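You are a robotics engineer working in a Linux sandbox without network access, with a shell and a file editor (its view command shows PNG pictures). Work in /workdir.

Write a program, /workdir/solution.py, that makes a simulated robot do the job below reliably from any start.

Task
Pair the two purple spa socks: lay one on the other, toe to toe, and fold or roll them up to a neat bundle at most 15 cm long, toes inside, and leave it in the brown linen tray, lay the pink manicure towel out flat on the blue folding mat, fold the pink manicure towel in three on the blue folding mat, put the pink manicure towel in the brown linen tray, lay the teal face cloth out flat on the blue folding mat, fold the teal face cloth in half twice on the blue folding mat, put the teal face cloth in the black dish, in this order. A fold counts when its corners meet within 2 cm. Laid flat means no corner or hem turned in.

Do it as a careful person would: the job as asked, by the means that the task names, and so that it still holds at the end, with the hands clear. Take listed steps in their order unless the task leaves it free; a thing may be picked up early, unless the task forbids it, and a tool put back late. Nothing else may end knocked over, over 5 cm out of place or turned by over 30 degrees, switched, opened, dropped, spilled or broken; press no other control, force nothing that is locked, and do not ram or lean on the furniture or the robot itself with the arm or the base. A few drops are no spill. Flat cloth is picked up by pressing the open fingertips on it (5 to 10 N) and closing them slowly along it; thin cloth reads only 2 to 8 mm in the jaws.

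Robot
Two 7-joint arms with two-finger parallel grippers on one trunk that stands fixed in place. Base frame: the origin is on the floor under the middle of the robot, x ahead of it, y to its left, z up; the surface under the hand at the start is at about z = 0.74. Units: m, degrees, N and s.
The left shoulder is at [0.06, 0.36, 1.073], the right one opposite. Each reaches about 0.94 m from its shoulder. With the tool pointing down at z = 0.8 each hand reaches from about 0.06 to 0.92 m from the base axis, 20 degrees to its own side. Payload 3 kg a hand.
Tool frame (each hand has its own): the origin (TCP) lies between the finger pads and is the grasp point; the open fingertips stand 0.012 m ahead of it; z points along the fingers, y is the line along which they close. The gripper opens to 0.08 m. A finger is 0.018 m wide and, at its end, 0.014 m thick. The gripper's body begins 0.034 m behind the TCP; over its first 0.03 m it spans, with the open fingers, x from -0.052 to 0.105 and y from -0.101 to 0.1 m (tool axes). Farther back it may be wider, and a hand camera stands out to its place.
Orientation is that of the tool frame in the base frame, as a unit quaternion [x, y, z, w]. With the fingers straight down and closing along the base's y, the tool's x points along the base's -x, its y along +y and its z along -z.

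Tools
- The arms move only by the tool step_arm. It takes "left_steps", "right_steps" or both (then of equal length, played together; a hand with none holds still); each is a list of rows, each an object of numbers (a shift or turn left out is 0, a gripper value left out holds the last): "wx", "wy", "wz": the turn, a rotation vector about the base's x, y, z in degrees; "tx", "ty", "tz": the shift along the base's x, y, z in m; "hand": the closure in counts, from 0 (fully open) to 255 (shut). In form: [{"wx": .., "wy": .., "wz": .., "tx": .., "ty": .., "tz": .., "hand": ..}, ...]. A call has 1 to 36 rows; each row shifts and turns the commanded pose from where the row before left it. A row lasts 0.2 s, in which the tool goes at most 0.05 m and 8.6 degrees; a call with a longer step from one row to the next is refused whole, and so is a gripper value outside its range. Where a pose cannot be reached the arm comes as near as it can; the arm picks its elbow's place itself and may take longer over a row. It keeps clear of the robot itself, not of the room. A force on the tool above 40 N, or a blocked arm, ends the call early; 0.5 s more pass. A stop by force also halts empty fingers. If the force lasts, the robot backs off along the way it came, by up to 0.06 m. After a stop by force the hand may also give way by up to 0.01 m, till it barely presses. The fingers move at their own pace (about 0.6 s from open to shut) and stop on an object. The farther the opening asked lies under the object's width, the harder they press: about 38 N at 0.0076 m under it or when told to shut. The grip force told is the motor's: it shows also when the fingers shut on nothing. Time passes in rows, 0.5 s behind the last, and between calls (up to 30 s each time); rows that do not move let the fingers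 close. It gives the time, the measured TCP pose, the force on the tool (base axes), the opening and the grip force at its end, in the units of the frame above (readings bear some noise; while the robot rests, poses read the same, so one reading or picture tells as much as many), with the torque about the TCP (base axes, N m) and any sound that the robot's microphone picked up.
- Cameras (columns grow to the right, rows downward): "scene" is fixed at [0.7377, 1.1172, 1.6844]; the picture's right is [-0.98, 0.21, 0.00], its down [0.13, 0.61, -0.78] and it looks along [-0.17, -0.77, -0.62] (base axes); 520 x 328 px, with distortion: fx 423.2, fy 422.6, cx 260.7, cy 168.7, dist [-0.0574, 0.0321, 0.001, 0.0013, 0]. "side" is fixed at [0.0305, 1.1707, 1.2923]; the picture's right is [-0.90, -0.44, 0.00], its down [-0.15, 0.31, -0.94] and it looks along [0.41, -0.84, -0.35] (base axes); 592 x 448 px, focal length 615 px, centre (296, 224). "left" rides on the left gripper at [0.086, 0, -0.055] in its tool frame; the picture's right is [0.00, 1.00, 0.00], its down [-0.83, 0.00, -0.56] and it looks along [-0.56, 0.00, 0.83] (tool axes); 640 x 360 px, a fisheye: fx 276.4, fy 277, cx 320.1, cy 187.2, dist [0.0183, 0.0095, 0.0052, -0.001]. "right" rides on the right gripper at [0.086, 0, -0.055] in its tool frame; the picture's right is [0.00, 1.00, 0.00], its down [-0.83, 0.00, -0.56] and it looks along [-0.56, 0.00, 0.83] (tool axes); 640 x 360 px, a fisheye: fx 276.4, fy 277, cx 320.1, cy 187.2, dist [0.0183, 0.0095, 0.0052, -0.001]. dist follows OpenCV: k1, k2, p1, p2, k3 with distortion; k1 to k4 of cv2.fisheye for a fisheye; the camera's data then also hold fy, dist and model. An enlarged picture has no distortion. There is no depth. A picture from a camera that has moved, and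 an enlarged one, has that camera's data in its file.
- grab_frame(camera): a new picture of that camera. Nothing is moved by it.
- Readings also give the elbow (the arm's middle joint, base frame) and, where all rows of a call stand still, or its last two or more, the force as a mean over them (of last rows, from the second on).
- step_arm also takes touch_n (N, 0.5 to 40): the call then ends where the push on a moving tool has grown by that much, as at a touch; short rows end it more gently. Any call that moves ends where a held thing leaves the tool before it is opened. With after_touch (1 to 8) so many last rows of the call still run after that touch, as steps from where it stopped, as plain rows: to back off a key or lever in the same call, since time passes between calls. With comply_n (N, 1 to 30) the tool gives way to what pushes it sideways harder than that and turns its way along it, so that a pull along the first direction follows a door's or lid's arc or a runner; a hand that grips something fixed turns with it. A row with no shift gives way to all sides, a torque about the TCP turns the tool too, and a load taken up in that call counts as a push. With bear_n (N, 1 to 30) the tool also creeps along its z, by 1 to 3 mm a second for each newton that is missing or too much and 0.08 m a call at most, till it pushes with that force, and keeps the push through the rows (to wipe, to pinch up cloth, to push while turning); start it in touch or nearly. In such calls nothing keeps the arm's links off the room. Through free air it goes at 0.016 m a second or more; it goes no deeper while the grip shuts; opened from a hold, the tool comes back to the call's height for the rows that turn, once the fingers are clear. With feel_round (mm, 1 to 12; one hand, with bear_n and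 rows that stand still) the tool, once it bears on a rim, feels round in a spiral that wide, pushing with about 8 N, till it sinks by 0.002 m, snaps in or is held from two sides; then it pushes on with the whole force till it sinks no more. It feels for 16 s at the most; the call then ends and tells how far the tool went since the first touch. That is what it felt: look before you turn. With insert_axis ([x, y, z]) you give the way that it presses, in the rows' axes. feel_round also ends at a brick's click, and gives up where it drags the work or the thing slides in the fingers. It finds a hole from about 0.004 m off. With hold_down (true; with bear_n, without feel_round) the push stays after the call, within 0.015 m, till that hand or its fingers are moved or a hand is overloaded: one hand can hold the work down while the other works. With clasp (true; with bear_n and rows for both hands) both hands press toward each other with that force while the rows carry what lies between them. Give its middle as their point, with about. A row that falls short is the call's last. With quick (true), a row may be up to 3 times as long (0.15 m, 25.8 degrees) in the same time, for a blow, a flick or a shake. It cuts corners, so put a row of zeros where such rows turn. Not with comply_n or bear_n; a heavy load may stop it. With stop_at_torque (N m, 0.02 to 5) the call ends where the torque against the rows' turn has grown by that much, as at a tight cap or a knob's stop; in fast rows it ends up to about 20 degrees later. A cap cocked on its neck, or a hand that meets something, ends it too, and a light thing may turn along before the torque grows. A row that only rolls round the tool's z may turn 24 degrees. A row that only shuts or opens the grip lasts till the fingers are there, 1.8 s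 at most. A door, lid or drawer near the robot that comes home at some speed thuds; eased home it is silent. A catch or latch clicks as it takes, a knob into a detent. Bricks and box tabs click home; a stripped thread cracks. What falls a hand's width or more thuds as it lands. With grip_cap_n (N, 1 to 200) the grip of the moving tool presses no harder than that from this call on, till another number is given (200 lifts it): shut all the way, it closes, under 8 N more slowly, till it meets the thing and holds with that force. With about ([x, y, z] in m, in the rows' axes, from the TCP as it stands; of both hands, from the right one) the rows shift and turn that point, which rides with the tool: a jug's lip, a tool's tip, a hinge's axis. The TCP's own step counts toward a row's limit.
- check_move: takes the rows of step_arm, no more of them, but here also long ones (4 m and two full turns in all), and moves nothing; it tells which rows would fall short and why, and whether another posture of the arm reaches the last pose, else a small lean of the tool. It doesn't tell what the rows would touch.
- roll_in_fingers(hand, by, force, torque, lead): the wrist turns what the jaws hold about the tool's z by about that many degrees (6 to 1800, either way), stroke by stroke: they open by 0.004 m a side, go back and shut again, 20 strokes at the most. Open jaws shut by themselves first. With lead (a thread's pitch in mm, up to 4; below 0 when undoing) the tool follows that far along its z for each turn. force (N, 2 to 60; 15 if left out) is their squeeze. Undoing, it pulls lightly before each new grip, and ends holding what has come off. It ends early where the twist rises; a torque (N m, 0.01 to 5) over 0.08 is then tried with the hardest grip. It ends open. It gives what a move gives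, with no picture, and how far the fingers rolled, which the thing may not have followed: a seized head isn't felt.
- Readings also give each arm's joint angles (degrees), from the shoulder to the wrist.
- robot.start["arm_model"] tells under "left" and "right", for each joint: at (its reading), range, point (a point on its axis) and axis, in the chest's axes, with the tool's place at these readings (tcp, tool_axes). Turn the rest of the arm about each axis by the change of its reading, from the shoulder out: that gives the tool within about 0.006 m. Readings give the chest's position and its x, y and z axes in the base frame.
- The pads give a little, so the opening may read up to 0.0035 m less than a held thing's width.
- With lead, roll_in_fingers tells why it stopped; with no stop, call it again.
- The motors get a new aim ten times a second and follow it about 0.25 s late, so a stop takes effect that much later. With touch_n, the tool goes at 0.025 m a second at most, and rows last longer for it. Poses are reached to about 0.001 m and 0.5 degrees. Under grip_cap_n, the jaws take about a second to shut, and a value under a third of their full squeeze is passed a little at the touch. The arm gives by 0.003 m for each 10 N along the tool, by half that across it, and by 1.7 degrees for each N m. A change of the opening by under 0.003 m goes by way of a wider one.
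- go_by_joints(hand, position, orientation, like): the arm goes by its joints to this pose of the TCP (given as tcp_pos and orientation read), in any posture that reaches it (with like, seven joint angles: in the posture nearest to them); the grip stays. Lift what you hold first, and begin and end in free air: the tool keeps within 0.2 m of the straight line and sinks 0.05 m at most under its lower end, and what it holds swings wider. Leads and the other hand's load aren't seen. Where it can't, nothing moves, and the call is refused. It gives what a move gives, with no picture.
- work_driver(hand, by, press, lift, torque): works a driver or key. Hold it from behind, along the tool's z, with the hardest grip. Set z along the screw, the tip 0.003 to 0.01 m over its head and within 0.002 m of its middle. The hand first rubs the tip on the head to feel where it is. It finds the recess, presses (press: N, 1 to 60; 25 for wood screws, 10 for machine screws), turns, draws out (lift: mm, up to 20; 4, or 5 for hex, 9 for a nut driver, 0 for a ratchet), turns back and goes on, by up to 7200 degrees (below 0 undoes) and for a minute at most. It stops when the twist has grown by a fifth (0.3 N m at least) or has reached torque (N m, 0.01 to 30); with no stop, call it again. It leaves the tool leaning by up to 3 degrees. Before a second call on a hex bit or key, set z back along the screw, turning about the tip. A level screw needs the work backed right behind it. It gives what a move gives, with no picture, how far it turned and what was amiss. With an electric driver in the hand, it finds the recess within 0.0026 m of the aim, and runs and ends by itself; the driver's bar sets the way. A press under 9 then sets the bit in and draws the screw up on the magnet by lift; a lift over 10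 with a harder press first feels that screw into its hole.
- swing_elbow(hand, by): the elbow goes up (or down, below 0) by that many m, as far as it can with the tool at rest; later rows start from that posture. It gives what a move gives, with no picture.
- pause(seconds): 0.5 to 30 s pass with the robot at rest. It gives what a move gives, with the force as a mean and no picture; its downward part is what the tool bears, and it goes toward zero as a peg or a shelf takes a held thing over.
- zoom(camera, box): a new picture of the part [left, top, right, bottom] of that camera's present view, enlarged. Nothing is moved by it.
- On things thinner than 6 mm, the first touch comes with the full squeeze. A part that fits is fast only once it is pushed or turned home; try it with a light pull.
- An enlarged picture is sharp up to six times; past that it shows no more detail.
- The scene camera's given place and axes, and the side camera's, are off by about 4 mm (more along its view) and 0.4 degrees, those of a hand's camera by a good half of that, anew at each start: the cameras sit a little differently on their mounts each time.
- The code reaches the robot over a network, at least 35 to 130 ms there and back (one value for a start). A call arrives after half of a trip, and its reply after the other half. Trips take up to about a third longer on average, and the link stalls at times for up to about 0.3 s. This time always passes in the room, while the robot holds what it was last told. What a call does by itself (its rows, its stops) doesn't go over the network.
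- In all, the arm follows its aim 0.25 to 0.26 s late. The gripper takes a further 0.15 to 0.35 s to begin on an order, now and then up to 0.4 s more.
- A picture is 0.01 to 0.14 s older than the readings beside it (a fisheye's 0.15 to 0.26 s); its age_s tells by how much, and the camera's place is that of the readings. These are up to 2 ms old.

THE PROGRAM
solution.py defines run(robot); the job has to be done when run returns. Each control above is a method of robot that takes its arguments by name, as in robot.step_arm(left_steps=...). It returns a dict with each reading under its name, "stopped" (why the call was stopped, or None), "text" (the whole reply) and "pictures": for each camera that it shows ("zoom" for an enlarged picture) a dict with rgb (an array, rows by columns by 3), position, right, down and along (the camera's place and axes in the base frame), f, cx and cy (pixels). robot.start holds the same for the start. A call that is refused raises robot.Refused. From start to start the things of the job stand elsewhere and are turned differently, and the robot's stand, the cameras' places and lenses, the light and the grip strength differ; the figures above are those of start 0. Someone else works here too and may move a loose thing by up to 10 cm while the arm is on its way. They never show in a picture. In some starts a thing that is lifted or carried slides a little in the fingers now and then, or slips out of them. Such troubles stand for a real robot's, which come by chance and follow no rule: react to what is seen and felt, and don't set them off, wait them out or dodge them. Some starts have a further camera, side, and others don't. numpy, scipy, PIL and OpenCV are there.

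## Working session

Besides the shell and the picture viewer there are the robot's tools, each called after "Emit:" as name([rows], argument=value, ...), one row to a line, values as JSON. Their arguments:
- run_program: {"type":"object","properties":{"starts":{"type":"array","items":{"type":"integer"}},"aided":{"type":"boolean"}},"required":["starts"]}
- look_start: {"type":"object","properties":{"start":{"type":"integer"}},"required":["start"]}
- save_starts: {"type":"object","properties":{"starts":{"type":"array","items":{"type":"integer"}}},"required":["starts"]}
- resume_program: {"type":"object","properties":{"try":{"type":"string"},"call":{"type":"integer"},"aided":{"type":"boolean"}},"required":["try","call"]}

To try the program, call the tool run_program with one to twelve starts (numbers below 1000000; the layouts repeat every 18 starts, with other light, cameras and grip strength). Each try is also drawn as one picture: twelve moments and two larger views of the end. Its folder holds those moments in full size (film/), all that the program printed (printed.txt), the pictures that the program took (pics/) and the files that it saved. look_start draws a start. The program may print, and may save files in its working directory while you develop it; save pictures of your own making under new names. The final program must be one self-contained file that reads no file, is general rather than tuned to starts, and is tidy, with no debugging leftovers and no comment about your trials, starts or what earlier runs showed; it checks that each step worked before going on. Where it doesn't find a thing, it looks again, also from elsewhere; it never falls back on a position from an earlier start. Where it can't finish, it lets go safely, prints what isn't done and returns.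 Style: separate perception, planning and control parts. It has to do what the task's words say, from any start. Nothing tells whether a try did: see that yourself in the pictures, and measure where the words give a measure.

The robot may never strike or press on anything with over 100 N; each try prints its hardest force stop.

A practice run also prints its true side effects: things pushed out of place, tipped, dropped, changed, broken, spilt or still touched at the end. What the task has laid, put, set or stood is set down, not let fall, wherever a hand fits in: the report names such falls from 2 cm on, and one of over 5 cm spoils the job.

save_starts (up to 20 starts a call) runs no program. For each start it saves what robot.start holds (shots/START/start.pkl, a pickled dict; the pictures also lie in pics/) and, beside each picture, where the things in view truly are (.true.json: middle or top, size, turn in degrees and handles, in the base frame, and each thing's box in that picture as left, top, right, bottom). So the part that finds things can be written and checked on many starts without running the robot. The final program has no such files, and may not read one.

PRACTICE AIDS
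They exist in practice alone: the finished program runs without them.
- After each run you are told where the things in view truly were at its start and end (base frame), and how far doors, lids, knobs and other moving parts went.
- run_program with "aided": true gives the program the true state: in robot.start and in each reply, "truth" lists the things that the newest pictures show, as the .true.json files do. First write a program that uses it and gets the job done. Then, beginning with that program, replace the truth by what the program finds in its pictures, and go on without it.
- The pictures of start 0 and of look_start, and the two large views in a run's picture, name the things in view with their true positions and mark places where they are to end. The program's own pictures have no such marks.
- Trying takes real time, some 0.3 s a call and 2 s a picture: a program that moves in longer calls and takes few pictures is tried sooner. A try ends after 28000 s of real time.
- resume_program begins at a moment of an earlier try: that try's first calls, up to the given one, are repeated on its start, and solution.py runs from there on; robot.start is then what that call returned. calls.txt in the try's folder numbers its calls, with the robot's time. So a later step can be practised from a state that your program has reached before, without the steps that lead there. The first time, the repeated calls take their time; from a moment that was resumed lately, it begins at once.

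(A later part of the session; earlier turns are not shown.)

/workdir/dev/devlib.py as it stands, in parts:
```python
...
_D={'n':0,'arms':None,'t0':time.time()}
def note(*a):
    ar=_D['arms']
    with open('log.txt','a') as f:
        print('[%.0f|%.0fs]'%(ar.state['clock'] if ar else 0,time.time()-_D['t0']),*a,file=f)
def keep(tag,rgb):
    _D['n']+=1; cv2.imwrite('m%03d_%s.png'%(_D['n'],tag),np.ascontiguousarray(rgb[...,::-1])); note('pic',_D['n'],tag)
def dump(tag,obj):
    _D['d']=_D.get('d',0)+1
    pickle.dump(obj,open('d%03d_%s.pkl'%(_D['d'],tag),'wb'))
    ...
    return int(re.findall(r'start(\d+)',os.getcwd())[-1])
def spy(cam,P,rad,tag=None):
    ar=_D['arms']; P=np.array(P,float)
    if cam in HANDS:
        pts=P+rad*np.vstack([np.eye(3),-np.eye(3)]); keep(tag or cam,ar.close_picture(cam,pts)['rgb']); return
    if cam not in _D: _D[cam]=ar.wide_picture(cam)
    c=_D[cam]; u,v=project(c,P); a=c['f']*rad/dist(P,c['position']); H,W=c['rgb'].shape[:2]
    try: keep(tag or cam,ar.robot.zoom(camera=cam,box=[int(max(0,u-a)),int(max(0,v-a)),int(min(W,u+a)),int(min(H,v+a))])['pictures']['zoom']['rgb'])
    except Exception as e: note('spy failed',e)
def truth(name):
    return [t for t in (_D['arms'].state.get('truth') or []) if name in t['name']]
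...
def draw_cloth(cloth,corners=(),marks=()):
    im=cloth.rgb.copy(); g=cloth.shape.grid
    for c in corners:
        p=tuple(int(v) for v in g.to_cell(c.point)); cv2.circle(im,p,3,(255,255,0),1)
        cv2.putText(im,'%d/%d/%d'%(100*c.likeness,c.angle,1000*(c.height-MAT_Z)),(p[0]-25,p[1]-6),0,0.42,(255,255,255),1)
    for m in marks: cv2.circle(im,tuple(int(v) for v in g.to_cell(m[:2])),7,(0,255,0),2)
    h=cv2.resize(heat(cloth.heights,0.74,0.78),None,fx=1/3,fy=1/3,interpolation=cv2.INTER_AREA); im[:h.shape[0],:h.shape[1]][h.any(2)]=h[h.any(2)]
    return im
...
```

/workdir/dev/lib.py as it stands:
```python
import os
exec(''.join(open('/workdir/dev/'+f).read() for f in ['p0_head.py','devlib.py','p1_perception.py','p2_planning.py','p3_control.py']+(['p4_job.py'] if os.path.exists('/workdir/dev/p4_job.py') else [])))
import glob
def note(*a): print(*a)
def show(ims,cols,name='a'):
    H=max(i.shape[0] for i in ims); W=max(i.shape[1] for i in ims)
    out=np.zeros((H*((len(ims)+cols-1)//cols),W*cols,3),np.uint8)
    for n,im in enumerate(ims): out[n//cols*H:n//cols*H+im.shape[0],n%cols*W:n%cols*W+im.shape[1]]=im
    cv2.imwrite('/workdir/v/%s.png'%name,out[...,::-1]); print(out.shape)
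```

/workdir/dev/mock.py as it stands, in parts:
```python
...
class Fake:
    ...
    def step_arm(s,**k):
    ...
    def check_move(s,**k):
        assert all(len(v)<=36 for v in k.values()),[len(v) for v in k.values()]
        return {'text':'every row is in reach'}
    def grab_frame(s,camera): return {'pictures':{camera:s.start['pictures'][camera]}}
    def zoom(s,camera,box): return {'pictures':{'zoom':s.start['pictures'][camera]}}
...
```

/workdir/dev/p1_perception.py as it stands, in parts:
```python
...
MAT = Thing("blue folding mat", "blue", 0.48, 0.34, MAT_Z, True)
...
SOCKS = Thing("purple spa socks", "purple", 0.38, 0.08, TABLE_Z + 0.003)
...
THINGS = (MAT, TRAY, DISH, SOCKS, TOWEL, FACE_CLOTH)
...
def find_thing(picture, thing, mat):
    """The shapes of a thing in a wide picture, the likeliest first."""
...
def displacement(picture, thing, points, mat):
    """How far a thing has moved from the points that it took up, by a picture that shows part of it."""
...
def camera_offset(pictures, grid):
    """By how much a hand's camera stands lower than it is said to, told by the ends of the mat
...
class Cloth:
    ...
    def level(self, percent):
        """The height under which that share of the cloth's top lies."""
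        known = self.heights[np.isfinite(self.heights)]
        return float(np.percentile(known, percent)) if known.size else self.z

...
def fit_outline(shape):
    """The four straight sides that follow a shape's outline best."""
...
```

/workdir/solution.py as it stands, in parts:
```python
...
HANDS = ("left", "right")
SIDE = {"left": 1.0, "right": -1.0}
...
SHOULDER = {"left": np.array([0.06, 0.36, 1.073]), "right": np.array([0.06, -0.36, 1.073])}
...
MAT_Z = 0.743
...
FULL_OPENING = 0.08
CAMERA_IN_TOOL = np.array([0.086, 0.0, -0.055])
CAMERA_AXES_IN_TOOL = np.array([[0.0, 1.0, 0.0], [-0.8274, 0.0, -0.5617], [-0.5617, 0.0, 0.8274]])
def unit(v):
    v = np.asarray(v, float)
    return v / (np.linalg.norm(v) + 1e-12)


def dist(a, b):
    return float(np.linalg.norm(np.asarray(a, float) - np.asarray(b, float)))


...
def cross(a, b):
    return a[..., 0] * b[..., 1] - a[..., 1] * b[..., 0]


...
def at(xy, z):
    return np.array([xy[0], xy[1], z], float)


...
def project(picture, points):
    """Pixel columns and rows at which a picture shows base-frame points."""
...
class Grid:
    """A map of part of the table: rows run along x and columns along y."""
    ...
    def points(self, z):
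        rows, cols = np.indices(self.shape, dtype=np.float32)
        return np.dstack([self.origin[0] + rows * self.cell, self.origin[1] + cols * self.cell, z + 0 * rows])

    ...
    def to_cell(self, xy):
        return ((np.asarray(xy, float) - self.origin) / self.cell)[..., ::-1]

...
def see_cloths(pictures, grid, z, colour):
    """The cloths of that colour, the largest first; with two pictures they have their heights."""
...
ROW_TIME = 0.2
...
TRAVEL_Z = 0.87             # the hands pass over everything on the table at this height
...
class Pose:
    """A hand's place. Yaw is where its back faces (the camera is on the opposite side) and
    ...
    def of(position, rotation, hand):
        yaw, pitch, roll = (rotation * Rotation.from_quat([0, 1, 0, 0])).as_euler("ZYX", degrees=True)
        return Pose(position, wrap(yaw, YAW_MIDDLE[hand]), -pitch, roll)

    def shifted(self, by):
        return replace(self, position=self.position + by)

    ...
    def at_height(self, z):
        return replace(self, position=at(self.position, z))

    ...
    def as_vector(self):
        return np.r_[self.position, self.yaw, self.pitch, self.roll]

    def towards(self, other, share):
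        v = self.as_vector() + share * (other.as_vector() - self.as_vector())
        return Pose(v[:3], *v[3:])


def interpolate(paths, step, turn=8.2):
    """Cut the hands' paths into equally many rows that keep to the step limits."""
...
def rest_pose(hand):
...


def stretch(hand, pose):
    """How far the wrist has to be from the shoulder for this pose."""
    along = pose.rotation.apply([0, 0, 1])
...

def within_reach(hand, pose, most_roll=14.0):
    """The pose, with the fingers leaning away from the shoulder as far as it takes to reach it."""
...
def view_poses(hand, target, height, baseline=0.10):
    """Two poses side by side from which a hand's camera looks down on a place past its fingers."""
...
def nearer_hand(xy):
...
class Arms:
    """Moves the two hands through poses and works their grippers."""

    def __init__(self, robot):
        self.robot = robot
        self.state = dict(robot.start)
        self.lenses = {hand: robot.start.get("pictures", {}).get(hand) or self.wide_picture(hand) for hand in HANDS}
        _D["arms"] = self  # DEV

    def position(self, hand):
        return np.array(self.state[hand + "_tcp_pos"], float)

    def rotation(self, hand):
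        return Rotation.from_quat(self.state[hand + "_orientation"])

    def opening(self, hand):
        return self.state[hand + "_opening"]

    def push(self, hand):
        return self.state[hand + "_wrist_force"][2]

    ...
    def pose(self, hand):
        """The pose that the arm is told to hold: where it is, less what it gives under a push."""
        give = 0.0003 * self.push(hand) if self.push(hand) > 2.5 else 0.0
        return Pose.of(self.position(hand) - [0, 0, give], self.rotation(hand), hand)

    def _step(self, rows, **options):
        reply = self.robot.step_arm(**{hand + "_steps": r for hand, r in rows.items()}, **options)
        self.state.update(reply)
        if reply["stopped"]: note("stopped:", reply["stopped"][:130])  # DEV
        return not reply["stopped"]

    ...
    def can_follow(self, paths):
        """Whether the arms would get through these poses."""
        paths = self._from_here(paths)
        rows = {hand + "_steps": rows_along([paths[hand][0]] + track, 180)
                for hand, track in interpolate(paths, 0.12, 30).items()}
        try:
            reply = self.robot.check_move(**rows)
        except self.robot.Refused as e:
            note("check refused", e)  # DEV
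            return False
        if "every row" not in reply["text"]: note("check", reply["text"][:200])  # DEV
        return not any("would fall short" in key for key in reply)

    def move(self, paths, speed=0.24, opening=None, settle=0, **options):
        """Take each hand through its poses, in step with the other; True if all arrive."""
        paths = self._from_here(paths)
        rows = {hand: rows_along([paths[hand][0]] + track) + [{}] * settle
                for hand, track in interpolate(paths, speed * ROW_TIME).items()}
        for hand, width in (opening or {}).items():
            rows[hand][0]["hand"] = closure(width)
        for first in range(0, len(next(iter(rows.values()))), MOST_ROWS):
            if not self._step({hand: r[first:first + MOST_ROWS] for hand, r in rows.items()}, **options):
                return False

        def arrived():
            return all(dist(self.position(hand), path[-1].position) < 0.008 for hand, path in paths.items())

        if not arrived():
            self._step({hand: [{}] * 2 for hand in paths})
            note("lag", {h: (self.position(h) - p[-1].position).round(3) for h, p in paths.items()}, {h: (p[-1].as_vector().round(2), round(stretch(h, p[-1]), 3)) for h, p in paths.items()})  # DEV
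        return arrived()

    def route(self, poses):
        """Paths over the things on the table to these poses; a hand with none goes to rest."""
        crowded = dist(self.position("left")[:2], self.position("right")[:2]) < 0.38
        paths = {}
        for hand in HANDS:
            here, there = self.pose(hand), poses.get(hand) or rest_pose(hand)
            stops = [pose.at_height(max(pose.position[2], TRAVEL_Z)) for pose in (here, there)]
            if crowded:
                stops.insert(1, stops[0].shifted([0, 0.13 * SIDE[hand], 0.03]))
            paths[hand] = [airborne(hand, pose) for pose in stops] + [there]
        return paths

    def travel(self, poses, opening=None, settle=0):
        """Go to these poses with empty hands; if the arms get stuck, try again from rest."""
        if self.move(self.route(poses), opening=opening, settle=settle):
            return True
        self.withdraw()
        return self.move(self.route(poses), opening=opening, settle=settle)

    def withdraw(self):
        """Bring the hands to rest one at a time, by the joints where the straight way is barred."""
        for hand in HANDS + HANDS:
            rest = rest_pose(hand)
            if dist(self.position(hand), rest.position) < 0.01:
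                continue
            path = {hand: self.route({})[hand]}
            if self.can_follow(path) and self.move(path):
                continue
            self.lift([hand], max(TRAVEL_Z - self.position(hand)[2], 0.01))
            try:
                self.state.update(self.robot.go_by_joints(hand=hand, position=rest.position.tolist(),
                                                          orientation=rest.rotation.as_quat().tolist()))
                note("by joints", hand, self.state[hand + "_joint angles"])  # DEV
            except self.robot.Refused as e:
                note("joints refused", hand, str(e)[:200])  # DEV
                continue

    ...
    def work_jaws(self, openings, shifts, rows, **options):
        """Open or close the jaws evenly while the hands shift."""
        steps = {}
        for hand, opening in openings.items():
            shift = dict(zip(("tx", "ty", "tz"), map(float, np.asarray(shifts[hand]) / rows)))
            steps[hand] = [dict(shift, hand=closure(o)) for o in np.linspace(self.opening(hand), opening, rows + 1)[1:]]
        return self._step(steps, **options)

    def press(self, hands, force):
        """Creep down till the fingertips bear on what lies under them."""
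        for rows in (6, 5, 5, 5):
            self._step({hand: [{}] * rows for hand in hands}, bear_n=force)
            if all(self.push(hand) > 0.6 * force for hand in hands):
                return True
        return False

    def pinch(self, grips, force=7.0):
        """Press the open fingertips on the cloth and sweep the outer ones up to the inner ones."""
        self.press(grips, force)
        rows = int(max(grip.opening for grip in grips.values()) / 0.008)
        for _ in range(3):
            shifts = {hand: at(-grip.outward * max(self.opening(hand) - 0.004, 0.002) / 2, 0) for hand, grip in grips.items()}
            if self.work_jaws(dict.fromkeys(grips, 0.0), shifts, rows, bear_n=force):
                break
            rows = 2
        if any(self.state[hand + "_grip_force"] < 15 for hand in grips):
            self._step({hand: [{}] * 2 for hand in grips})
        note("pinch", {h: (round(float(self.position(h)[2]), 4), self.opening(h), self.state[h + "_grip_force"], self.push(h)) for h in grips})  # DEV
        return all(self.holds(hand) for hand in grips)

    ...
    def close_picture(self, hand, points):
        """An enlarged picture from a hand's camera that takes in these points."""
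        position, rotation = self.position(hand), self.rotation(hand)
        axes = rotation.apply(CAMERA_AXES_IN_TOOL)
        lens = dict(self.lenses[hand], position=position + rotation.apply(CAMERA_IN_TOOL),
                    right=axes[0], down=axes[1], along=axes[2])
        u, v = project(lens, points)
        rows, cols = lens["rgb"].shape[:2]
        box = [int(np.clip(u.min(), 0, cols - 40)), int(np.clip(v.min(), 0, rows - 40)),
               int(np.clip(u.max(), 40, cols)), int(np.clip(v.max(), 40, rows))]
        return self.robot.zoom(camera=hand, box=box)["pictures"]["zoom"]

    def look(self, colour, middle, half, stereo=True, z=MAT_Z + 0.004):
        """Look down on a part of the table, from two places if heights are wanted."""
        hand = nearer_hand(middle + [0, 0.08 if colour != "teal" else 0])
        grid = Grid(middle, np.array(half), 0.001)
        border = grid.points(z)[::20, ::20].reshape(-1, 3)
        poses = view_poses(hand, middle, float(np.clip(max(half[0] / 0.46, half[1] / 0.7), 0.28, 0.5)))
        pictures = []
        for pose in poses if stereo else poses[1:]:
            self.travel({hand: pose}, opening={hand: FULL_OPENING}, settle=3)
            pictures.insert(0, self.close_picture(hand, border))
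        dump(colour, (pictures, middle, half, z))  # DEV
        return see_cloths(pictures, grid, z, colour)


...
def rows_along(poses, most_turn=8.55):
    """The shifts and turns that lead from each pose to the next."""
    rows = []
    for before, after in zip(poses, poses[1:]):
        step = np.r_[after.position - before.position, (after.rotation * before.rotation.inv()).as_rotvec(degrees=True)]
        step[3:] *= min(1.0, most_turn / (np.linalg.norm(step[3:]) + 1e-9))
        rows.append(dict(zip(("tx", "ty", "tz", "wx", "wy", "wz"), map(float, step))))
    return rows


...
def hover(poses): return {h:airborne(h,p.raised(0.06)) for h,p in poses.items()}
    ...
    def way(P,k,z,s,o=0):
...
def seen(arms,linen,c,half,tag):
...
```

```bash
cd /workdir/dev && cat > p3_control.py <<'E'
# ======================================================================== control

MOST_ROWS = 36


class Unfinished(Exception):
    """A step of the job that could not be done."""


def closure(opening):
    return int(round(255 * np.clip(1 - opening / FULL_OPENING, 0, 1)))


def shift_row(shift):
    return dict(zip(("tx", "ty", "tz"), map(float, shift)))


def rows_along(poses, most_turn=8.55):
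    """The shifts and turns that lead from each pose to the next."""
    rows = []
    for before, after in zip(poses, poses[1:]):
        turn = (after.rotation * before.rotation.inv()).as_rotvec(degrees=True)
        turn *= min(1.0, most_turn / (np.linalg.norm(turn) + 1e-9))
        rows.append(dict(shift_row(after.position - before.position), **dict(zip(("wx", "wy", "wz"), map(float, turn)))))
    return rows


class Arms:
    """Moves the two hands through poses and works their grippers."""

    def __init__(self, robot):
        self.robot = robot
        self.state = dict(robot.start)
        self.home_joints = {hand: list(robot.start[hand + "_joint angles"]) for hand in HANDS}
        _D["arms"] = self  # DEV

    def position(self, hand):
        return np.array(self.state[hand + "_tcp_pos"], float)

    def rotation(self, hand):
        return Rotation.from_quat(self.state[hand + "_orientation"])

    def opening(self, hand):
        return self.state[hand + "_opening"]

    def push(self, hand):
        return self.state[hand + "_wrist_force"][2]

    def holds(self, hand):
        return 0.0009 < self.opening(hand) < 0.045 and self.state[hand + "_grip_force"] > 2

    def span(self):
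        return dist(self.position("left"), self.position("right"))

    def pose(self, hand):
        """The pose that the arm is told to hold: where it is, less what it gives under a push."""
        give = 0.0003 * self.push(hand) if self.push(hand) > 2.5 else 0.0
        return Pose.of(self.position(hand) - [0, 0, give], self.rotation(hand), hand)

    def elbow_lean(self, hand):
        """How far the elbow is to the side of the upright plane through shoulder and wrist."""
        wrist = self.position(hand) - self.rotation(hand).apply([0, 0, 0.207]) - SHOULDER[hand]
        return abs(cross(unit(wrist[:2]), (self.state[hand + "_elbow"] - SHOULDER[hand])[:2]))

    def _step(self, rows, **options):
        reply = self.robot.step_arm(**{hand + "_steps": r for hand, r in rows.items()}, **options)
        self.state.update(reply)
        if reply["stopped"] and "as was asked" not in reply["stopped"]: note("stopped:", reply["stopped"][:130])  # DEV
        trace(self)  # DEV
        return not reply["stopped"]

    def _from_here(self, paths):
        return {hand: [self.pose(hand)] + (path if isinstance(path, list) else [path]) for hand, path in paths.items()}

    def can_follow(self, paths):
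        """Whether the arms would get through these poses."""
        paths = self._from_here(paths)
        rows = {hand + "_steps": rows_along([paths[hand][0]] + track, 180)
                for hand, track in interpolate(paths, 0.12, 30).items()}
        try:
            reply = self.robot.check_move(**rows)
        except self.robot.Refused:
            note("check refused")  # DEV
            return False
        if "every row" not in reply["text"]: note("check", reply["text"][:150], len(next(iter(rows.values()))))  # DEV
        return not any("would fall short" in key for key in reply)

    def move(self, paths, speed=0.24, opening=None, settle=0, **options):
        """Take each hand through its poses, in step with the other; True if all arrive."""
        paths = self._from_here(paths)
        rows = {hand: rows_along([paths[hand][0]] + track) + [{}] * settle
                for hand, track in interpolate(paths, speed * ROW_TIME).items()}
        for hand, width in (opening or {}).items():
            rows[hand][0]["hand"] = closure(width)
        for first in range(0, len(next(iter(rows.values()))), MOST_ROWS):
            if not self._step({hand: r[first:first + MOST_ROWS] for hand, r in rows.items()}, **options):
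                return False

        def arrived():
            return all(dist(self.position(hand), path[-1].position) < 0.01 for hand, path in paths.items())

        if not arrived():
            self._step({hand: [{}] * 2 for hand in paths})
            note("lag", {h: (self.position(h) - p[-1].position).round(3) for h, p in paths.items()}, {h: (p[-1].as_vector().round(2), round(stretch(h, p[-1]), 3)) for h, p in paths.items()})  # DEV
        return arrived()

    def route(self, poses):
        """Paths over the things on the table to these poses; a hand with none goes to rest."""
        crowded = dist(self.position("left")[:2], self.position("right")[:2]) < 0.38
        paths = {}
        for hand in HANDS:
            here, there = self.pose(hand), poses.get(hand) or rest_pose(hand)
            first, last = (pose.at_height(max(pose.position[2], TRAVEL_Z)) for pose in (here, there))
            stops = [first] + [first.shifted([0.03, 0.12 * SIDE[hand], 0.03])] * crowded
            stops += [stops[-1].towards(last, 0.5), last]
            paths[hand] = [within_reach(hand, pose) for pose in stops] + [there]
        return paths

    def travel(self, poses, opening=None, settle=0):
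        """Go to these poses with empty hands; if the arms get stuck, try again from rest."""
        if self.move(self.route(poses), opening=opening, settle=settle):
            return True
        self.withdraw()
        return self.move(self.route(poses), opening=opening, settle=settle)

    def withdraw(self):
        """Bring the hands to rest one at a time, by the joints where the straight way is barred."""
        for hand in HANDS + HANDS:
            rest = rest_pose(hand)
            if dist(self.position(hand), rest.position) < 0.01:
                continue
            path = {hand: self.route({})[hand]}
            if self.can_follow(path) and self.move(path):
                continue
            self.lift([hand], max(TRAVEL_Z - self.position(hand)[2], 0.01))
            self._go_home(hand)

    def _go_home(self, hand):
        rest = rest_pose(hand)
        try:
            self.state.update(self.robot.go_by_joints(hand=hand, position=rest.position.tolist(), like=self.home_joints[hand],
                                                      orientation=rest.rotation.as_quat().tolist()))
            note("by joints", hand, self.state[hand + "_joint angles"])  # DEV
        except self.robot.Refused:
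            note("joints refused", hand)  # DEV
            pass

    def raise_elbows(self):
        """Bring an elbow that has drifted to the side upright again."""
        for hand in HANDS:
            if self.elbow_lean(hand) > 0.09:
                note("elbow", hand, round(self.elbow_lean(hand), 3), self.state[hand + "_joint angles"])  # DEV
                try:
                    self.state.update(self.robot.swing_elbow(hand=hand, by=0.25))
                except self.robot.Refused:
                    note("swing refused")  # DEV
                    pass
                note("  now", round(self.elbow_lean(hand), 3), self.state[hand + "_joint angles"])  # DEV

    def lift(self, hands, by=0.06):
        return self.move(hover({hand: self.pose(hand) for hand in hands}, by))

    def work_jaws(self, openings, shifts, rows, **options):
        """Open or close the jaws evenly while the hands shift."""
        steps = {hand: [dict(shift_row(np.asarray(shifts[hand]) / rows), hand=closure(width))
                        for width in np.linspace(self.opening(hand), opening, rows + 1)[1:]]
                 for hand, opening in openings.items()}
        return self._step(steps, **options)

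    def press(self, hands, force):
        """Creep down till the fingertips bear on what lies under them."""
        for rows in (6, 5, 5, 5):
            self._step({hand: [{}] * rows for hand in hands}, bear_n=force)
            if all(self.push(hand) > 0.6 * force for hand in hands):
                return True
        return False

    def pinch(self, grips, force):
        """Press the open fingertips on the cloth and sweep the outer ones up to the inner ones."""
        self.press(grips, force)
        rows = int(max(grip.opening for grip in grips.values()) / 0.008)
        for _ in range(3):
            shifts = {hand: at(-grip.outward * max(self.opening(hand) - 0.004, 0.002) / 2, 0) for hand, grip in grips.items()}
            if self.work_jaws(dict.fromkeys(grips, 0.0), shifts, rows, bear_n=force):
                break
            rows = 2
        if any(self.state[hand + "_grip_force"] < 15 for hand in grips):
            self._step({hand: [{}] * 2 for hand in grips})
        note("pinch", {h: (round(float(self.position(h)[2]), 4), self.opening(h), self.state[h + "_grip_force"], self.push(h)) for h in grips})  # DEV
        return all(self.holds(hand) for hand in grips)

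    def pull_taut(self, widest):
        """Draw the two hands apart till the cloth between them is taut."""
        apart = unit(self.position("left") - self.position("right"))
        count = int(np.clip((widest - self.span()) / 0.006, 1, MOST_ROWS - 1))
        self._step({hand: [shift_row(apart * step * SIDE[hand]) for step in [0.003] * count + [-0.004]] for hand in HANDS},
                   touch_n=3.0, after_touch=1)

    def carry(self, paths, speed, settle=0):
        """Move with cloth in the hands; if that fails, set it down and return False."""
        if self.move(paths, speed, settle=settle) and all(self.holds(hand) for hand in paths):
            return True
        self.set_down(list(paths))
        return False

    def set_down(self, hands):
        """Lower what the hands hold till it lies on something, and let go."""
        if any(self.holds(hand) for hand in hands):
            for height, options in ((0.83, {}), (0.775, {"touch_n": 4.0})):
                self.move({hand: within_reach(hand, self.pose(hand).at_height(min(height, self.position(hand)[2] - 0.001)))
                           for hand in hands}, 0.15, **options)
        self.let_go(hands)

    def let_go(self, hands, opening=0.045):
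        self.work_jaws(dict.fromkeys(hands, opening), dict.fromkeys(hands, [0, 0, 0.004]), 3)
        self.lift(hands)

    def smooth_off(self, hands, way, opening):
        """Let go with the fingertips on the cloth, so that the outer one smooths the pinched end out."""
        self._step({hand: [{}] * 3 for hand in hands}, bear_n=3.0)
        self.work_jaws(dict.fromkeys(hands, opening), dict.fromkeys(hands, at(way * (opening / 2 - 0.003), 0)), 4)
        self.lift(hands)

    def slip_off(self, hands, way, by=0.045, opening=0.06):
        """Let go just above the table while moving on, so that the hem runs out of the fingers."""
        self.work_jaws(dict.fromkeys(hands, opening), dict.fromkeys(hands, at(way * by, 0)), 5)
        self.move({hand: self.pose(hand).shifted(at(way * 0.004, 0.002)) for hand in hands}, settle=1)
        self.lift(hands, 0.05)

    def sweep_off(self, hands, way):
        """Let go of a folded flap and brush its edge over, that way."""
        self.work_jaws(dict.fromkeys(hands, 0.05), dict.fromkeys(hands, at(way * 0.015, 0.003)), 3)
        self.move({hand: [within_reach(hand, self.pose(hand).shifted(at(way * ahead, up)), 6.0)
                          for ahead, up in ((0.008, 0.012), (0.045, 0.018), (0.05, 0.07))] for hand in hands}, 0.1)


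class Eyes:
    """Takes the hands' cameras to the things and remembers where they were seen."""

    SEARCH = [np.array(place) for place in ((0.45, -0.2), (0.75, -0.2), (0.5, 0.35), (0.75, 0.2), (0.45, -0.5),
                                            (0.75, -0.5), (0.35, 0.1), (0.75, 0.5))]

    def __init__(self, robot, arms):
        self.robot, self.arms = robot, arms
        self.lenses = {}
        self.offsets = dict.fromkeys(HANDS, 0.0)
        self.windows = {}       # for each thing the middle and the half size of the place to look at
        self.mat = None

    def _picture(self, hand, box=None):
        if box is None:
            picture = self.lenses[hand] = self.robot.grab_frame(camera=hand)["pictures"][hand]
        else:
            reply = self.robot.zoom(camera=hand, box=box)
            picture = reply["pictures"]["zoom"]
            _D["truth"] = reply.get("truth")  # DEV
        return dict(picture, position=picture["position"] - picture["along"] * self.offsets[hand] / picture["along"][2])

    def _close_picture(self, hand, points):
        """An enlarged picture from a hand's camera that takes in these points."""
        position, rotation = self.arms.position(hand), self.arms.rotation(hand)
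        axes = rotation.apply(CAMERA_AXES_IN_TOOL)
        lens = dict(self.lenses.get(hand) or self._picture(hand), position=position + rotation.apply(CAMERA_IN_TOOL),
                    right=axes[0], down=axes[1], along=axes[2])
        u, v = project(lens, points)
        rows, cols = lens["rgb"].shape[:2]
        return self._picture(hand, [int(np.clip(u.min(), 0, cols - 40)), int(np.clip(v.min(), 0, rows - 40)),
                                    int(np.clip(u.max(), 40, cols)), int(np.clip(v.max(), 40, rows))])

    def _go_and_look(self, hand, pose):
        self.arms.travel({hand: pose}, opening={hand: FULL_OPENING}, settle=3)

    def _look_at(self, middle, half, z, stereo=True):
        """Look down on a part of the table, from two places if heights are wanted."""
        hand = nearer_hand(middle + Y * 0.22)
        grid = Grid(middle, half, 0.001)
        border = grid.points(z)[::20, ::20].reshape(-1, 3)
        poses = view_poses(hand, middle, float(np.clip(max(half[0] / 0.46, half[1] / 0.7), 0.28, 0.5)))
        pictures = []
        for pose in poses if stereo else poses[1:]:
            self._go_and_look(hand, pose)
            pictures.insert(0, self._close_picture(hand, border))
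        self.arms.raise_elbows()
        return hand, grid, pictures

    def expect(self, thing, points, margin=0.05):
        """Note that a thing should now lie around these points."""
        low, high = np.min(points, 0), np.max(points, 0)
        self.windows[thing] = (low + high) / 2, np.minimum((high - low) / 2 + margin, [0.23, 0.34])

    def locate(self, thing):
        """Find a thing in a wide picture from above: where it was last seen, or else all over the table."""
        places = [self.windows[thing][0]] * (thing in self.windows) + self.SEARCH
        recentred = 0
        while places:
            place = places.pop(0)
            hand = nearer_hand(place)
            self._go_and_look(hand, view_poses(hand, place, 0.48)[1])
            picture, shapes = self._picture(hand), []
            dump("wide", picture)  # DEV
            for other in THINGS:
                if other is not thing and other in self.windows:
                    continue
                found = find_thing(picture, other, self.mat)[:2 if other is SOCKS else 1]
                if found and other is MAT:
                    self.mat = found[0]
                if found and self.mat is not None:
                    self.expect(other, np.vstack([shape.box for shape in found]), 0.06)
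                    shapes = found if other is thing else shapes
            if shapes and thing.rigid and dist(shapes[0].centre, place) > 0.2 and recentred < 2:
                places.insert(0, shapes[0].centre)
                recentred += 1
            elif shapes:
                return shapes[0]
        raise Unfinished("the " + thing.name + " could not be found")

    def find_mat(self):
        """Find the mat, and use it to tell how high the camera that looks at it really is."""
        self.locate(MAT)
        hand, grid, pictures = self._look_at(self.mat.centre, np.array([0.2, 0.29]), MAT_Z)
        self.offsets[hand] += camera_offset(pictures, grid)
        note("offset", hand, self.offsets[hand], self.mat.centre, self.mat.length, self.mat.width)  # DEV
        return self.mat

    def watch(self, thing, stereo=True):
        """The cloths of a thing seen from close by, the largest first."""
        cloths = []
        for attempt in range(4):
            if thing not in self.windows or (attempt and not cloths):
                self.locate(thing)
            _, grid, pictures = self._look_at(*self.windows[thing], thing.z, stereo)
            dump(thing.colour, (pictures, *self.windows[thing], thing.z))  # DEV
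            cloths = see_cloths(pictures, grid, thing.z, thing.colour)
            whole = all(cloth.whole for cloth in cloths)
            if cloths:
                self.expect(thing, np.vstack([cloth.shape.outline for cloth in cloths]), 0.045 if whole else 0.09)
                if whole or attempt == 3:
                    report(thing, cloths)  # DEV
                    return cloths
            note("cut off")  # DEV
        raise Unfinished("the " + thing.name + " could not be seen")

    def shift_of(self, hand, thing, points):
        """How far a thing has been moved, as a hand just above it sees it."""
        picture = self._picture(hand)
        shift = displacement(picture, thing, points, self.mat)
        if thing.rigid or shift.any(): dump("near" + thing.colour, (picture, points))  # DEV
        return shift


E
cat >> devlib.py <<'E'
V={}
def trace(arms):
    with open('trace.txt','a') as f:
        print('%.1f'%arms.state['clock'],*['%s %s lean %.2f %s'%(h[0],arms.pose(h).as_vector().round(2).tolist(),arms.elbow_lean(h),[round(j) for j in arms.state[h+'_joint angles']]) for h in HANDS],file=f)
def true_corners(thing):
    return [np.array(t['corners']) for t in (_D.get('truth') or []) if t['name'][:12]==thing.name[:12] and 'corners' in t]
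def report(thing,cloths):
    c=cloths[0]; im=draw_cloth(c); T=true_corners(thing)
    for k,C in enumerate(T):
        for i,p in enumerate(C):
            q=c.eye[:2]+(p[:2]-c.eye[:2])*(c.eye[2]-c.z)/(c.eye[2]-p[2]); cv2.circle(im,tuple(int(v) for v in c.shape.grid.to_cell(q)),3,[(255,255,0),(255,0,0),(0,0,255),(255,255,255)][i if len(T)==1 else 3*k],-1)
    keep(thing.colour+'_'+_D.pop('tag','look'),im); _D['T']=T
    note('TRUE',thing.colour,[C.round(4).tolist() for C in T])
def tag(t): _D['tag']=t
def spread_of(C):
    C=np.array(C)[:,:2]; return round(float(np.linalg.norm(C[:,None]-C[None],axis=2).max()),4)


E
python3 - <<'E'
s=open('/workdir/dev/devlib.py').read()
a=s.index('def spy('); b=s.index('def truth(')
s=s[:a]+'''def spy(cam,P,rad,tag=None):
    ar=_D['arms']; P=np.array(P,float)
    if cam not in _D: _D[cam]=ar.robot.grab_frame(camera=cam)['pictures'][cam]
    c=_D[cam]; u,v=project(c,P); a=c['f']*rad/dist(P,c['position']); H,W=c['rgb'].shape[:2]
    try: keep(tag or cam,ar.robot.zoom(camera=cam,box=[int(max(0,u-a)),int(max(0,v-a)),int(min(W,u+a)),int(min(H,v+a))])['pictures']['zoom']['rgb'])
    except Exception as e: note('spy failed',e)
'''+s[b:]
open('/workdir/dev/devlib.py','w').write(s)
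E
grep -n "truth" /workdir/runs/011_start0/solution.py | head -3; python3 - <<'E'
import pickle
p,m,h,z=pickle.load(open('/workdir/runs/011_start0/d002_pink.pkl','rb')); print({k:type(v) for k,v in p[0].items()})
E
```

```text
82:def truth(name):
83:    return [t for t in (_D['arms'].state.get('truth') or []) if name in t['name']]
{'position': <class 'numpy.ndarray'>, 'right': <class 'numpy.ndarray'>, 'down': <class 'numpy.ndarray'>, 'along': <class 'numpy.ndarray'>, 'f': <class 'float'>, 'cx': <class 'float'>, 'cy': <class 'float'>, 'age_s': <class 'float'>, 'rgb': <class 'numpy.ndarray'>}
```

```bash
cd /workdir/dev && cat > t9.py <<'E'
from lib import *
for d in sorted(glob.glob('/workdir/runs/011_start*')):
    for f in sorted(glob.glob(d+'/d*.pkl')):
        if not ('pink' in f or 'teal' in f): continue
        p,m,h,z=pickle.load(open(f,'rb'))
        if h[1]<0.26: continue
        g=Grid(m,np.array(h),0.001); off=camera_offset(p,g)
        p=[dict(q,position=q['position']-[0,0,off]) for q in p]
        c=see_cloths(p,g,z,f[-8:-4])[0]; o=fit_outline(c.shape)
        if o.stray<0.012 and c.shape.area>0.058: print(d[-7:],f[-12:-4],'%.4f'%c.shape.area,np.sort(o.sides).round(3),'stray %.1f'%(o.stray*1e3),[round(1e3*(c.level(q)-c.level(25)),1) for q in (90,97,99.5)],((o.middle-m)*1e3).round())
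E
python3 t9.py | sort -k2.6,2 -k3,3 | cut -c1-130
```

```text
_start4 010_pink 0.0647 [0.141 0.209 0.359 0.39 ] stray 7.9 [13.0, 17.5, 26.8] [ -8. -14.]
_start4 009_pink 0.0648 [0.143 0.209 0.361 0.383] stray 5.5 [12.9, 16.4, 21.4] [-16.  20.]
_start8 007_pink 0.0903 [0.253 0.265 0.328 0.375] stray 8.6 [4.3, 13.5, 16.2] [ 27. -21.]
_start4 012_pink 0.0925 [0.246 0.249 0.371 0.373] stray 8.2 [6.4, 17.7, 21.3] [34. -9.]
_start8 008_pink 0.0925 [0.249 0.256 0.363 0.369] stray 7.9 [3.5, 9.4, 16.7] [  2. -20.]
start16 007_pink 0.0930 [0.246 0.248 0.375 0.376] stray 9.0 [9.5, 14.7, 16.4] [27. -2.]
_start8 010_pink 0.0945 [0.251 0.254 0.37  0.378] stray 4.5 [3.3, 5.3, 14.6] [-1.  3.]
start16 009_pink 0.0953 [0.251 0.257 0.375 0.376] stray 6.2 [3.2, 7.6, 13.5] [20. -3.]
_start2 011_pink 0.0954 [0.252 0.258 0.371 0.377] stray 6.0 [4.0, 7.2, 14.1] [-28.   3.]
start16 006_pink 0.0956 [0.254 0.258 0.371 0.375] stray 8.0 [2.7, 3.8, 5.0] [-36.  -6.]
start16 010_pink 0.0960 [0.255 0.258 0.372 0.376] stray 8.1 [2.7, 3.7, 5.5] [27. -4.]
start16 012_pink 0.0960 [0.255 0.257 0.373 0.376] stray 6.3 [2.6, 3.7, 5.2] [-46.  -1.]
_start4 013_pink 0.0961 [0.255 0.255 0.375 0.378] stray 4.1 [4.0, 6.5, 9.8] [-7. -6.]
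start16 008_pink 0.0962 [0.254 0.255 0.375 0.379] stray 8.5 [3.6, 6.5, 9.1] [32. -2.]
_start8 009_pink 0.0964 [0.253 0.255 0.378 0.38 ] stray 4.8 [2.4, 3.6, 5.5] [  3. -41.]
_start0 008_pink 0.0966 [0.256 0.257 0.374 0.377] stray 9.9 [3.3, 4.2, 6.6] [51. -2.]
_start2 012_pink 0.0966 [0.257 0.257 0.373 0.377] stray 8.7 [3.3, 4.4, 5.9] [-39.   3.]
start12 008_pink 0.0967 [0.255 0.26  0.375 0.377] stray 6.1 [3.4, 5.3, 10.4] [21. -1.]
_start0 007_pink 0.0969 [0.257 0.258 0.373 0.379] stray 7.9 [3.5, 6.9, 10.3] [37. -2.]
_start0 006_pink 0.0971 [0.258 0.258 0.372 0.379] stray 8.9 [2.8, 3.6, 4.7] [-36.  -2.]
_start0 011_pink 0.0974 [0.257 0.26  0.374 0.378] stray 7.1 [2.7, 3.6, 5.6] [-42.   1.]
_start0 010_pink 0.0978 [0.256 0.258 0.379 0.38 ] stray 5.0 [3.9, 7.3, 9.6] [-21.   1.]
_start2 014_pink 0.0979 [0.26  0.26  0.374 0.378] stray 7.1 [3.5, 4.6, 5.8] [-36.   1.]
_start0 009_pink 0.0993 [0.259 0.261 0.381 0.382] stray 3.0 [3.0, 4.2, 6.0] [17. -0.]
_start3 005_teal 0.0619 [0.241 0.244 0.252 0.257] stray 6.2 [7.1, 12.3, 15.5] [ -1. -16.]
_start9 007_teal 0.0626 [0.242 0.247 0.251 0.258] stray 11.0 [13.2, 17.0, 33.4] [-21.   4.]
start13 007_teal 0.0630 [0.246 0.247 0.251 0.258] stray 7.9 [6.0, 10.7, 12.7] [-26.   0.]
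_start3 004_teal 0.0638 [0.244 0.25  0.258 0.259] stray 6.1 [5.0, 11.2, 13.6] [21. -3.]
_start7 008_teal 0.0643 [0.249 0.25  0.256 0.26 ] stray 7.8 [4.4, 10.7, 14.6] [18.  0.]
_start1 005_teal 0.0645 [0.245 0.255 0.258 0.259] stray 10.4 [4.8, 13.0, 22.8] [-53. -21.]
start17 012_teal 0.0647 [0.247 0.256 0.257 0.258] stray 5.5 [7.8, 12.0, 13.5] [25. -0.]
start17 008_teal 0.0648 [0.245 0.255 0.259 0.26 ] stray 5.8 [5.3, 9.0, 13.6] [-18.  -5.]
_start9 004_teal 0.0649 [0.246 0.249 0.259 0.267] stray 7.8 [4.2, 13.8, 17.5] [ 26. -22.]
_start3 007_teal 0.0651 [0.246 0.256 0.259 0.26 ] stray 5.8 [4.3, 9.1, 11.8] [  0. -17.]
start17 011_teal 0.0653 [0.25  0.256 0.257 0.258] stray 4.3 [6.2, 11.0, 12.5] [42. -1.]
_start7 005_teal 0.0654 [0.25  0.252 0.261 0.261] stray 4.5 [3.0, 4.0, 5.4] [-19. -21.]
start13 009_teal 0.0654 [0.255 0.255 0.256 0.257] stray 4.6 [3.7, 5.6, 8.8] [18.  4.]
start13 006_teal 0.0656 [0.255 0.256 0.257 0.257] stray 3.9 [3.5, 5.4, 11.0] [12. -5.]
_start7 007_teal 0.0661 [0.255 0.255 0.258 0.26 ] stray 4.6 [3.4, 5.8, 9.7] [-21.  -2.]
_start1 007_teal 0.0663 [0.256 0.257 0.258 0.259] stray 2.8 [2.6, 3.4, 5.2] [ 42. -11.]
_start1 008_teal 0.0664 [0.254 0.257 0.259 0.26 ] stray 5.7 [3.2, 5.0, 7.6] [24.  7.]
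_start7 006_teal 0.0664 [0.253 0.258 0.259 0.26 ] stray 3.5 [3.4, 5.4, 8.2] [16. -0.]
start17 009_teal 0.0665 [0.254 0.259 0.259 0.26 ] stray 4.8 [3.2, 4.3, 17.5] [-45.  -6.]
_start3 006_teal 0.0667 [0.255 0.257 0.259 0.262] stray 3.6 [3.2, 4.3, 6.9] [ -2. -38.]
_start7 009_teal 0.0667 [0.256 0.258 0.259 0.26 ] stray 3.3 [2.8, 3.6, 4.8] [35.  1.]
_start9 006_teal 0.0667 [0.256 0.257 0.26  0.261] stray 4.1 [3.0, 5.0, 9.0] [22. -7.]
_start1 009_teal 0.0668 [0.257 0.259 0.259 0.259] stray 4.1 [2.8, 3.6, 5.4] [ 16. -10.]
start13 010_teal 0.0670 [0.257 0.259 0.259 0.261] stray 4.1 [3.2, 4.6, 6.7] [14.  3.]
start17 013_teal 0.0670 [0.257 0.258 0.26  0.261] stray 4.5 [2.8, 3.5, 5.4] [44. -0.]
_start9 005_teal 0.0674 [0.259 0.26  0.26  0.261] stray 3.4 [3.2, 4.5, 8.3] [-19.   1.]
start13 008_teal 0.0674 [0.258 0.258 0.261 0.261] stray 2.8 [3.3, 4.1, 5.1] [-50.   0.]
_start9 008_teal 0.0678 [0.258 0.261 0.261 0.262] stray 2.3 [2.8, 3.5, 4.3] [-46.   4.]
```

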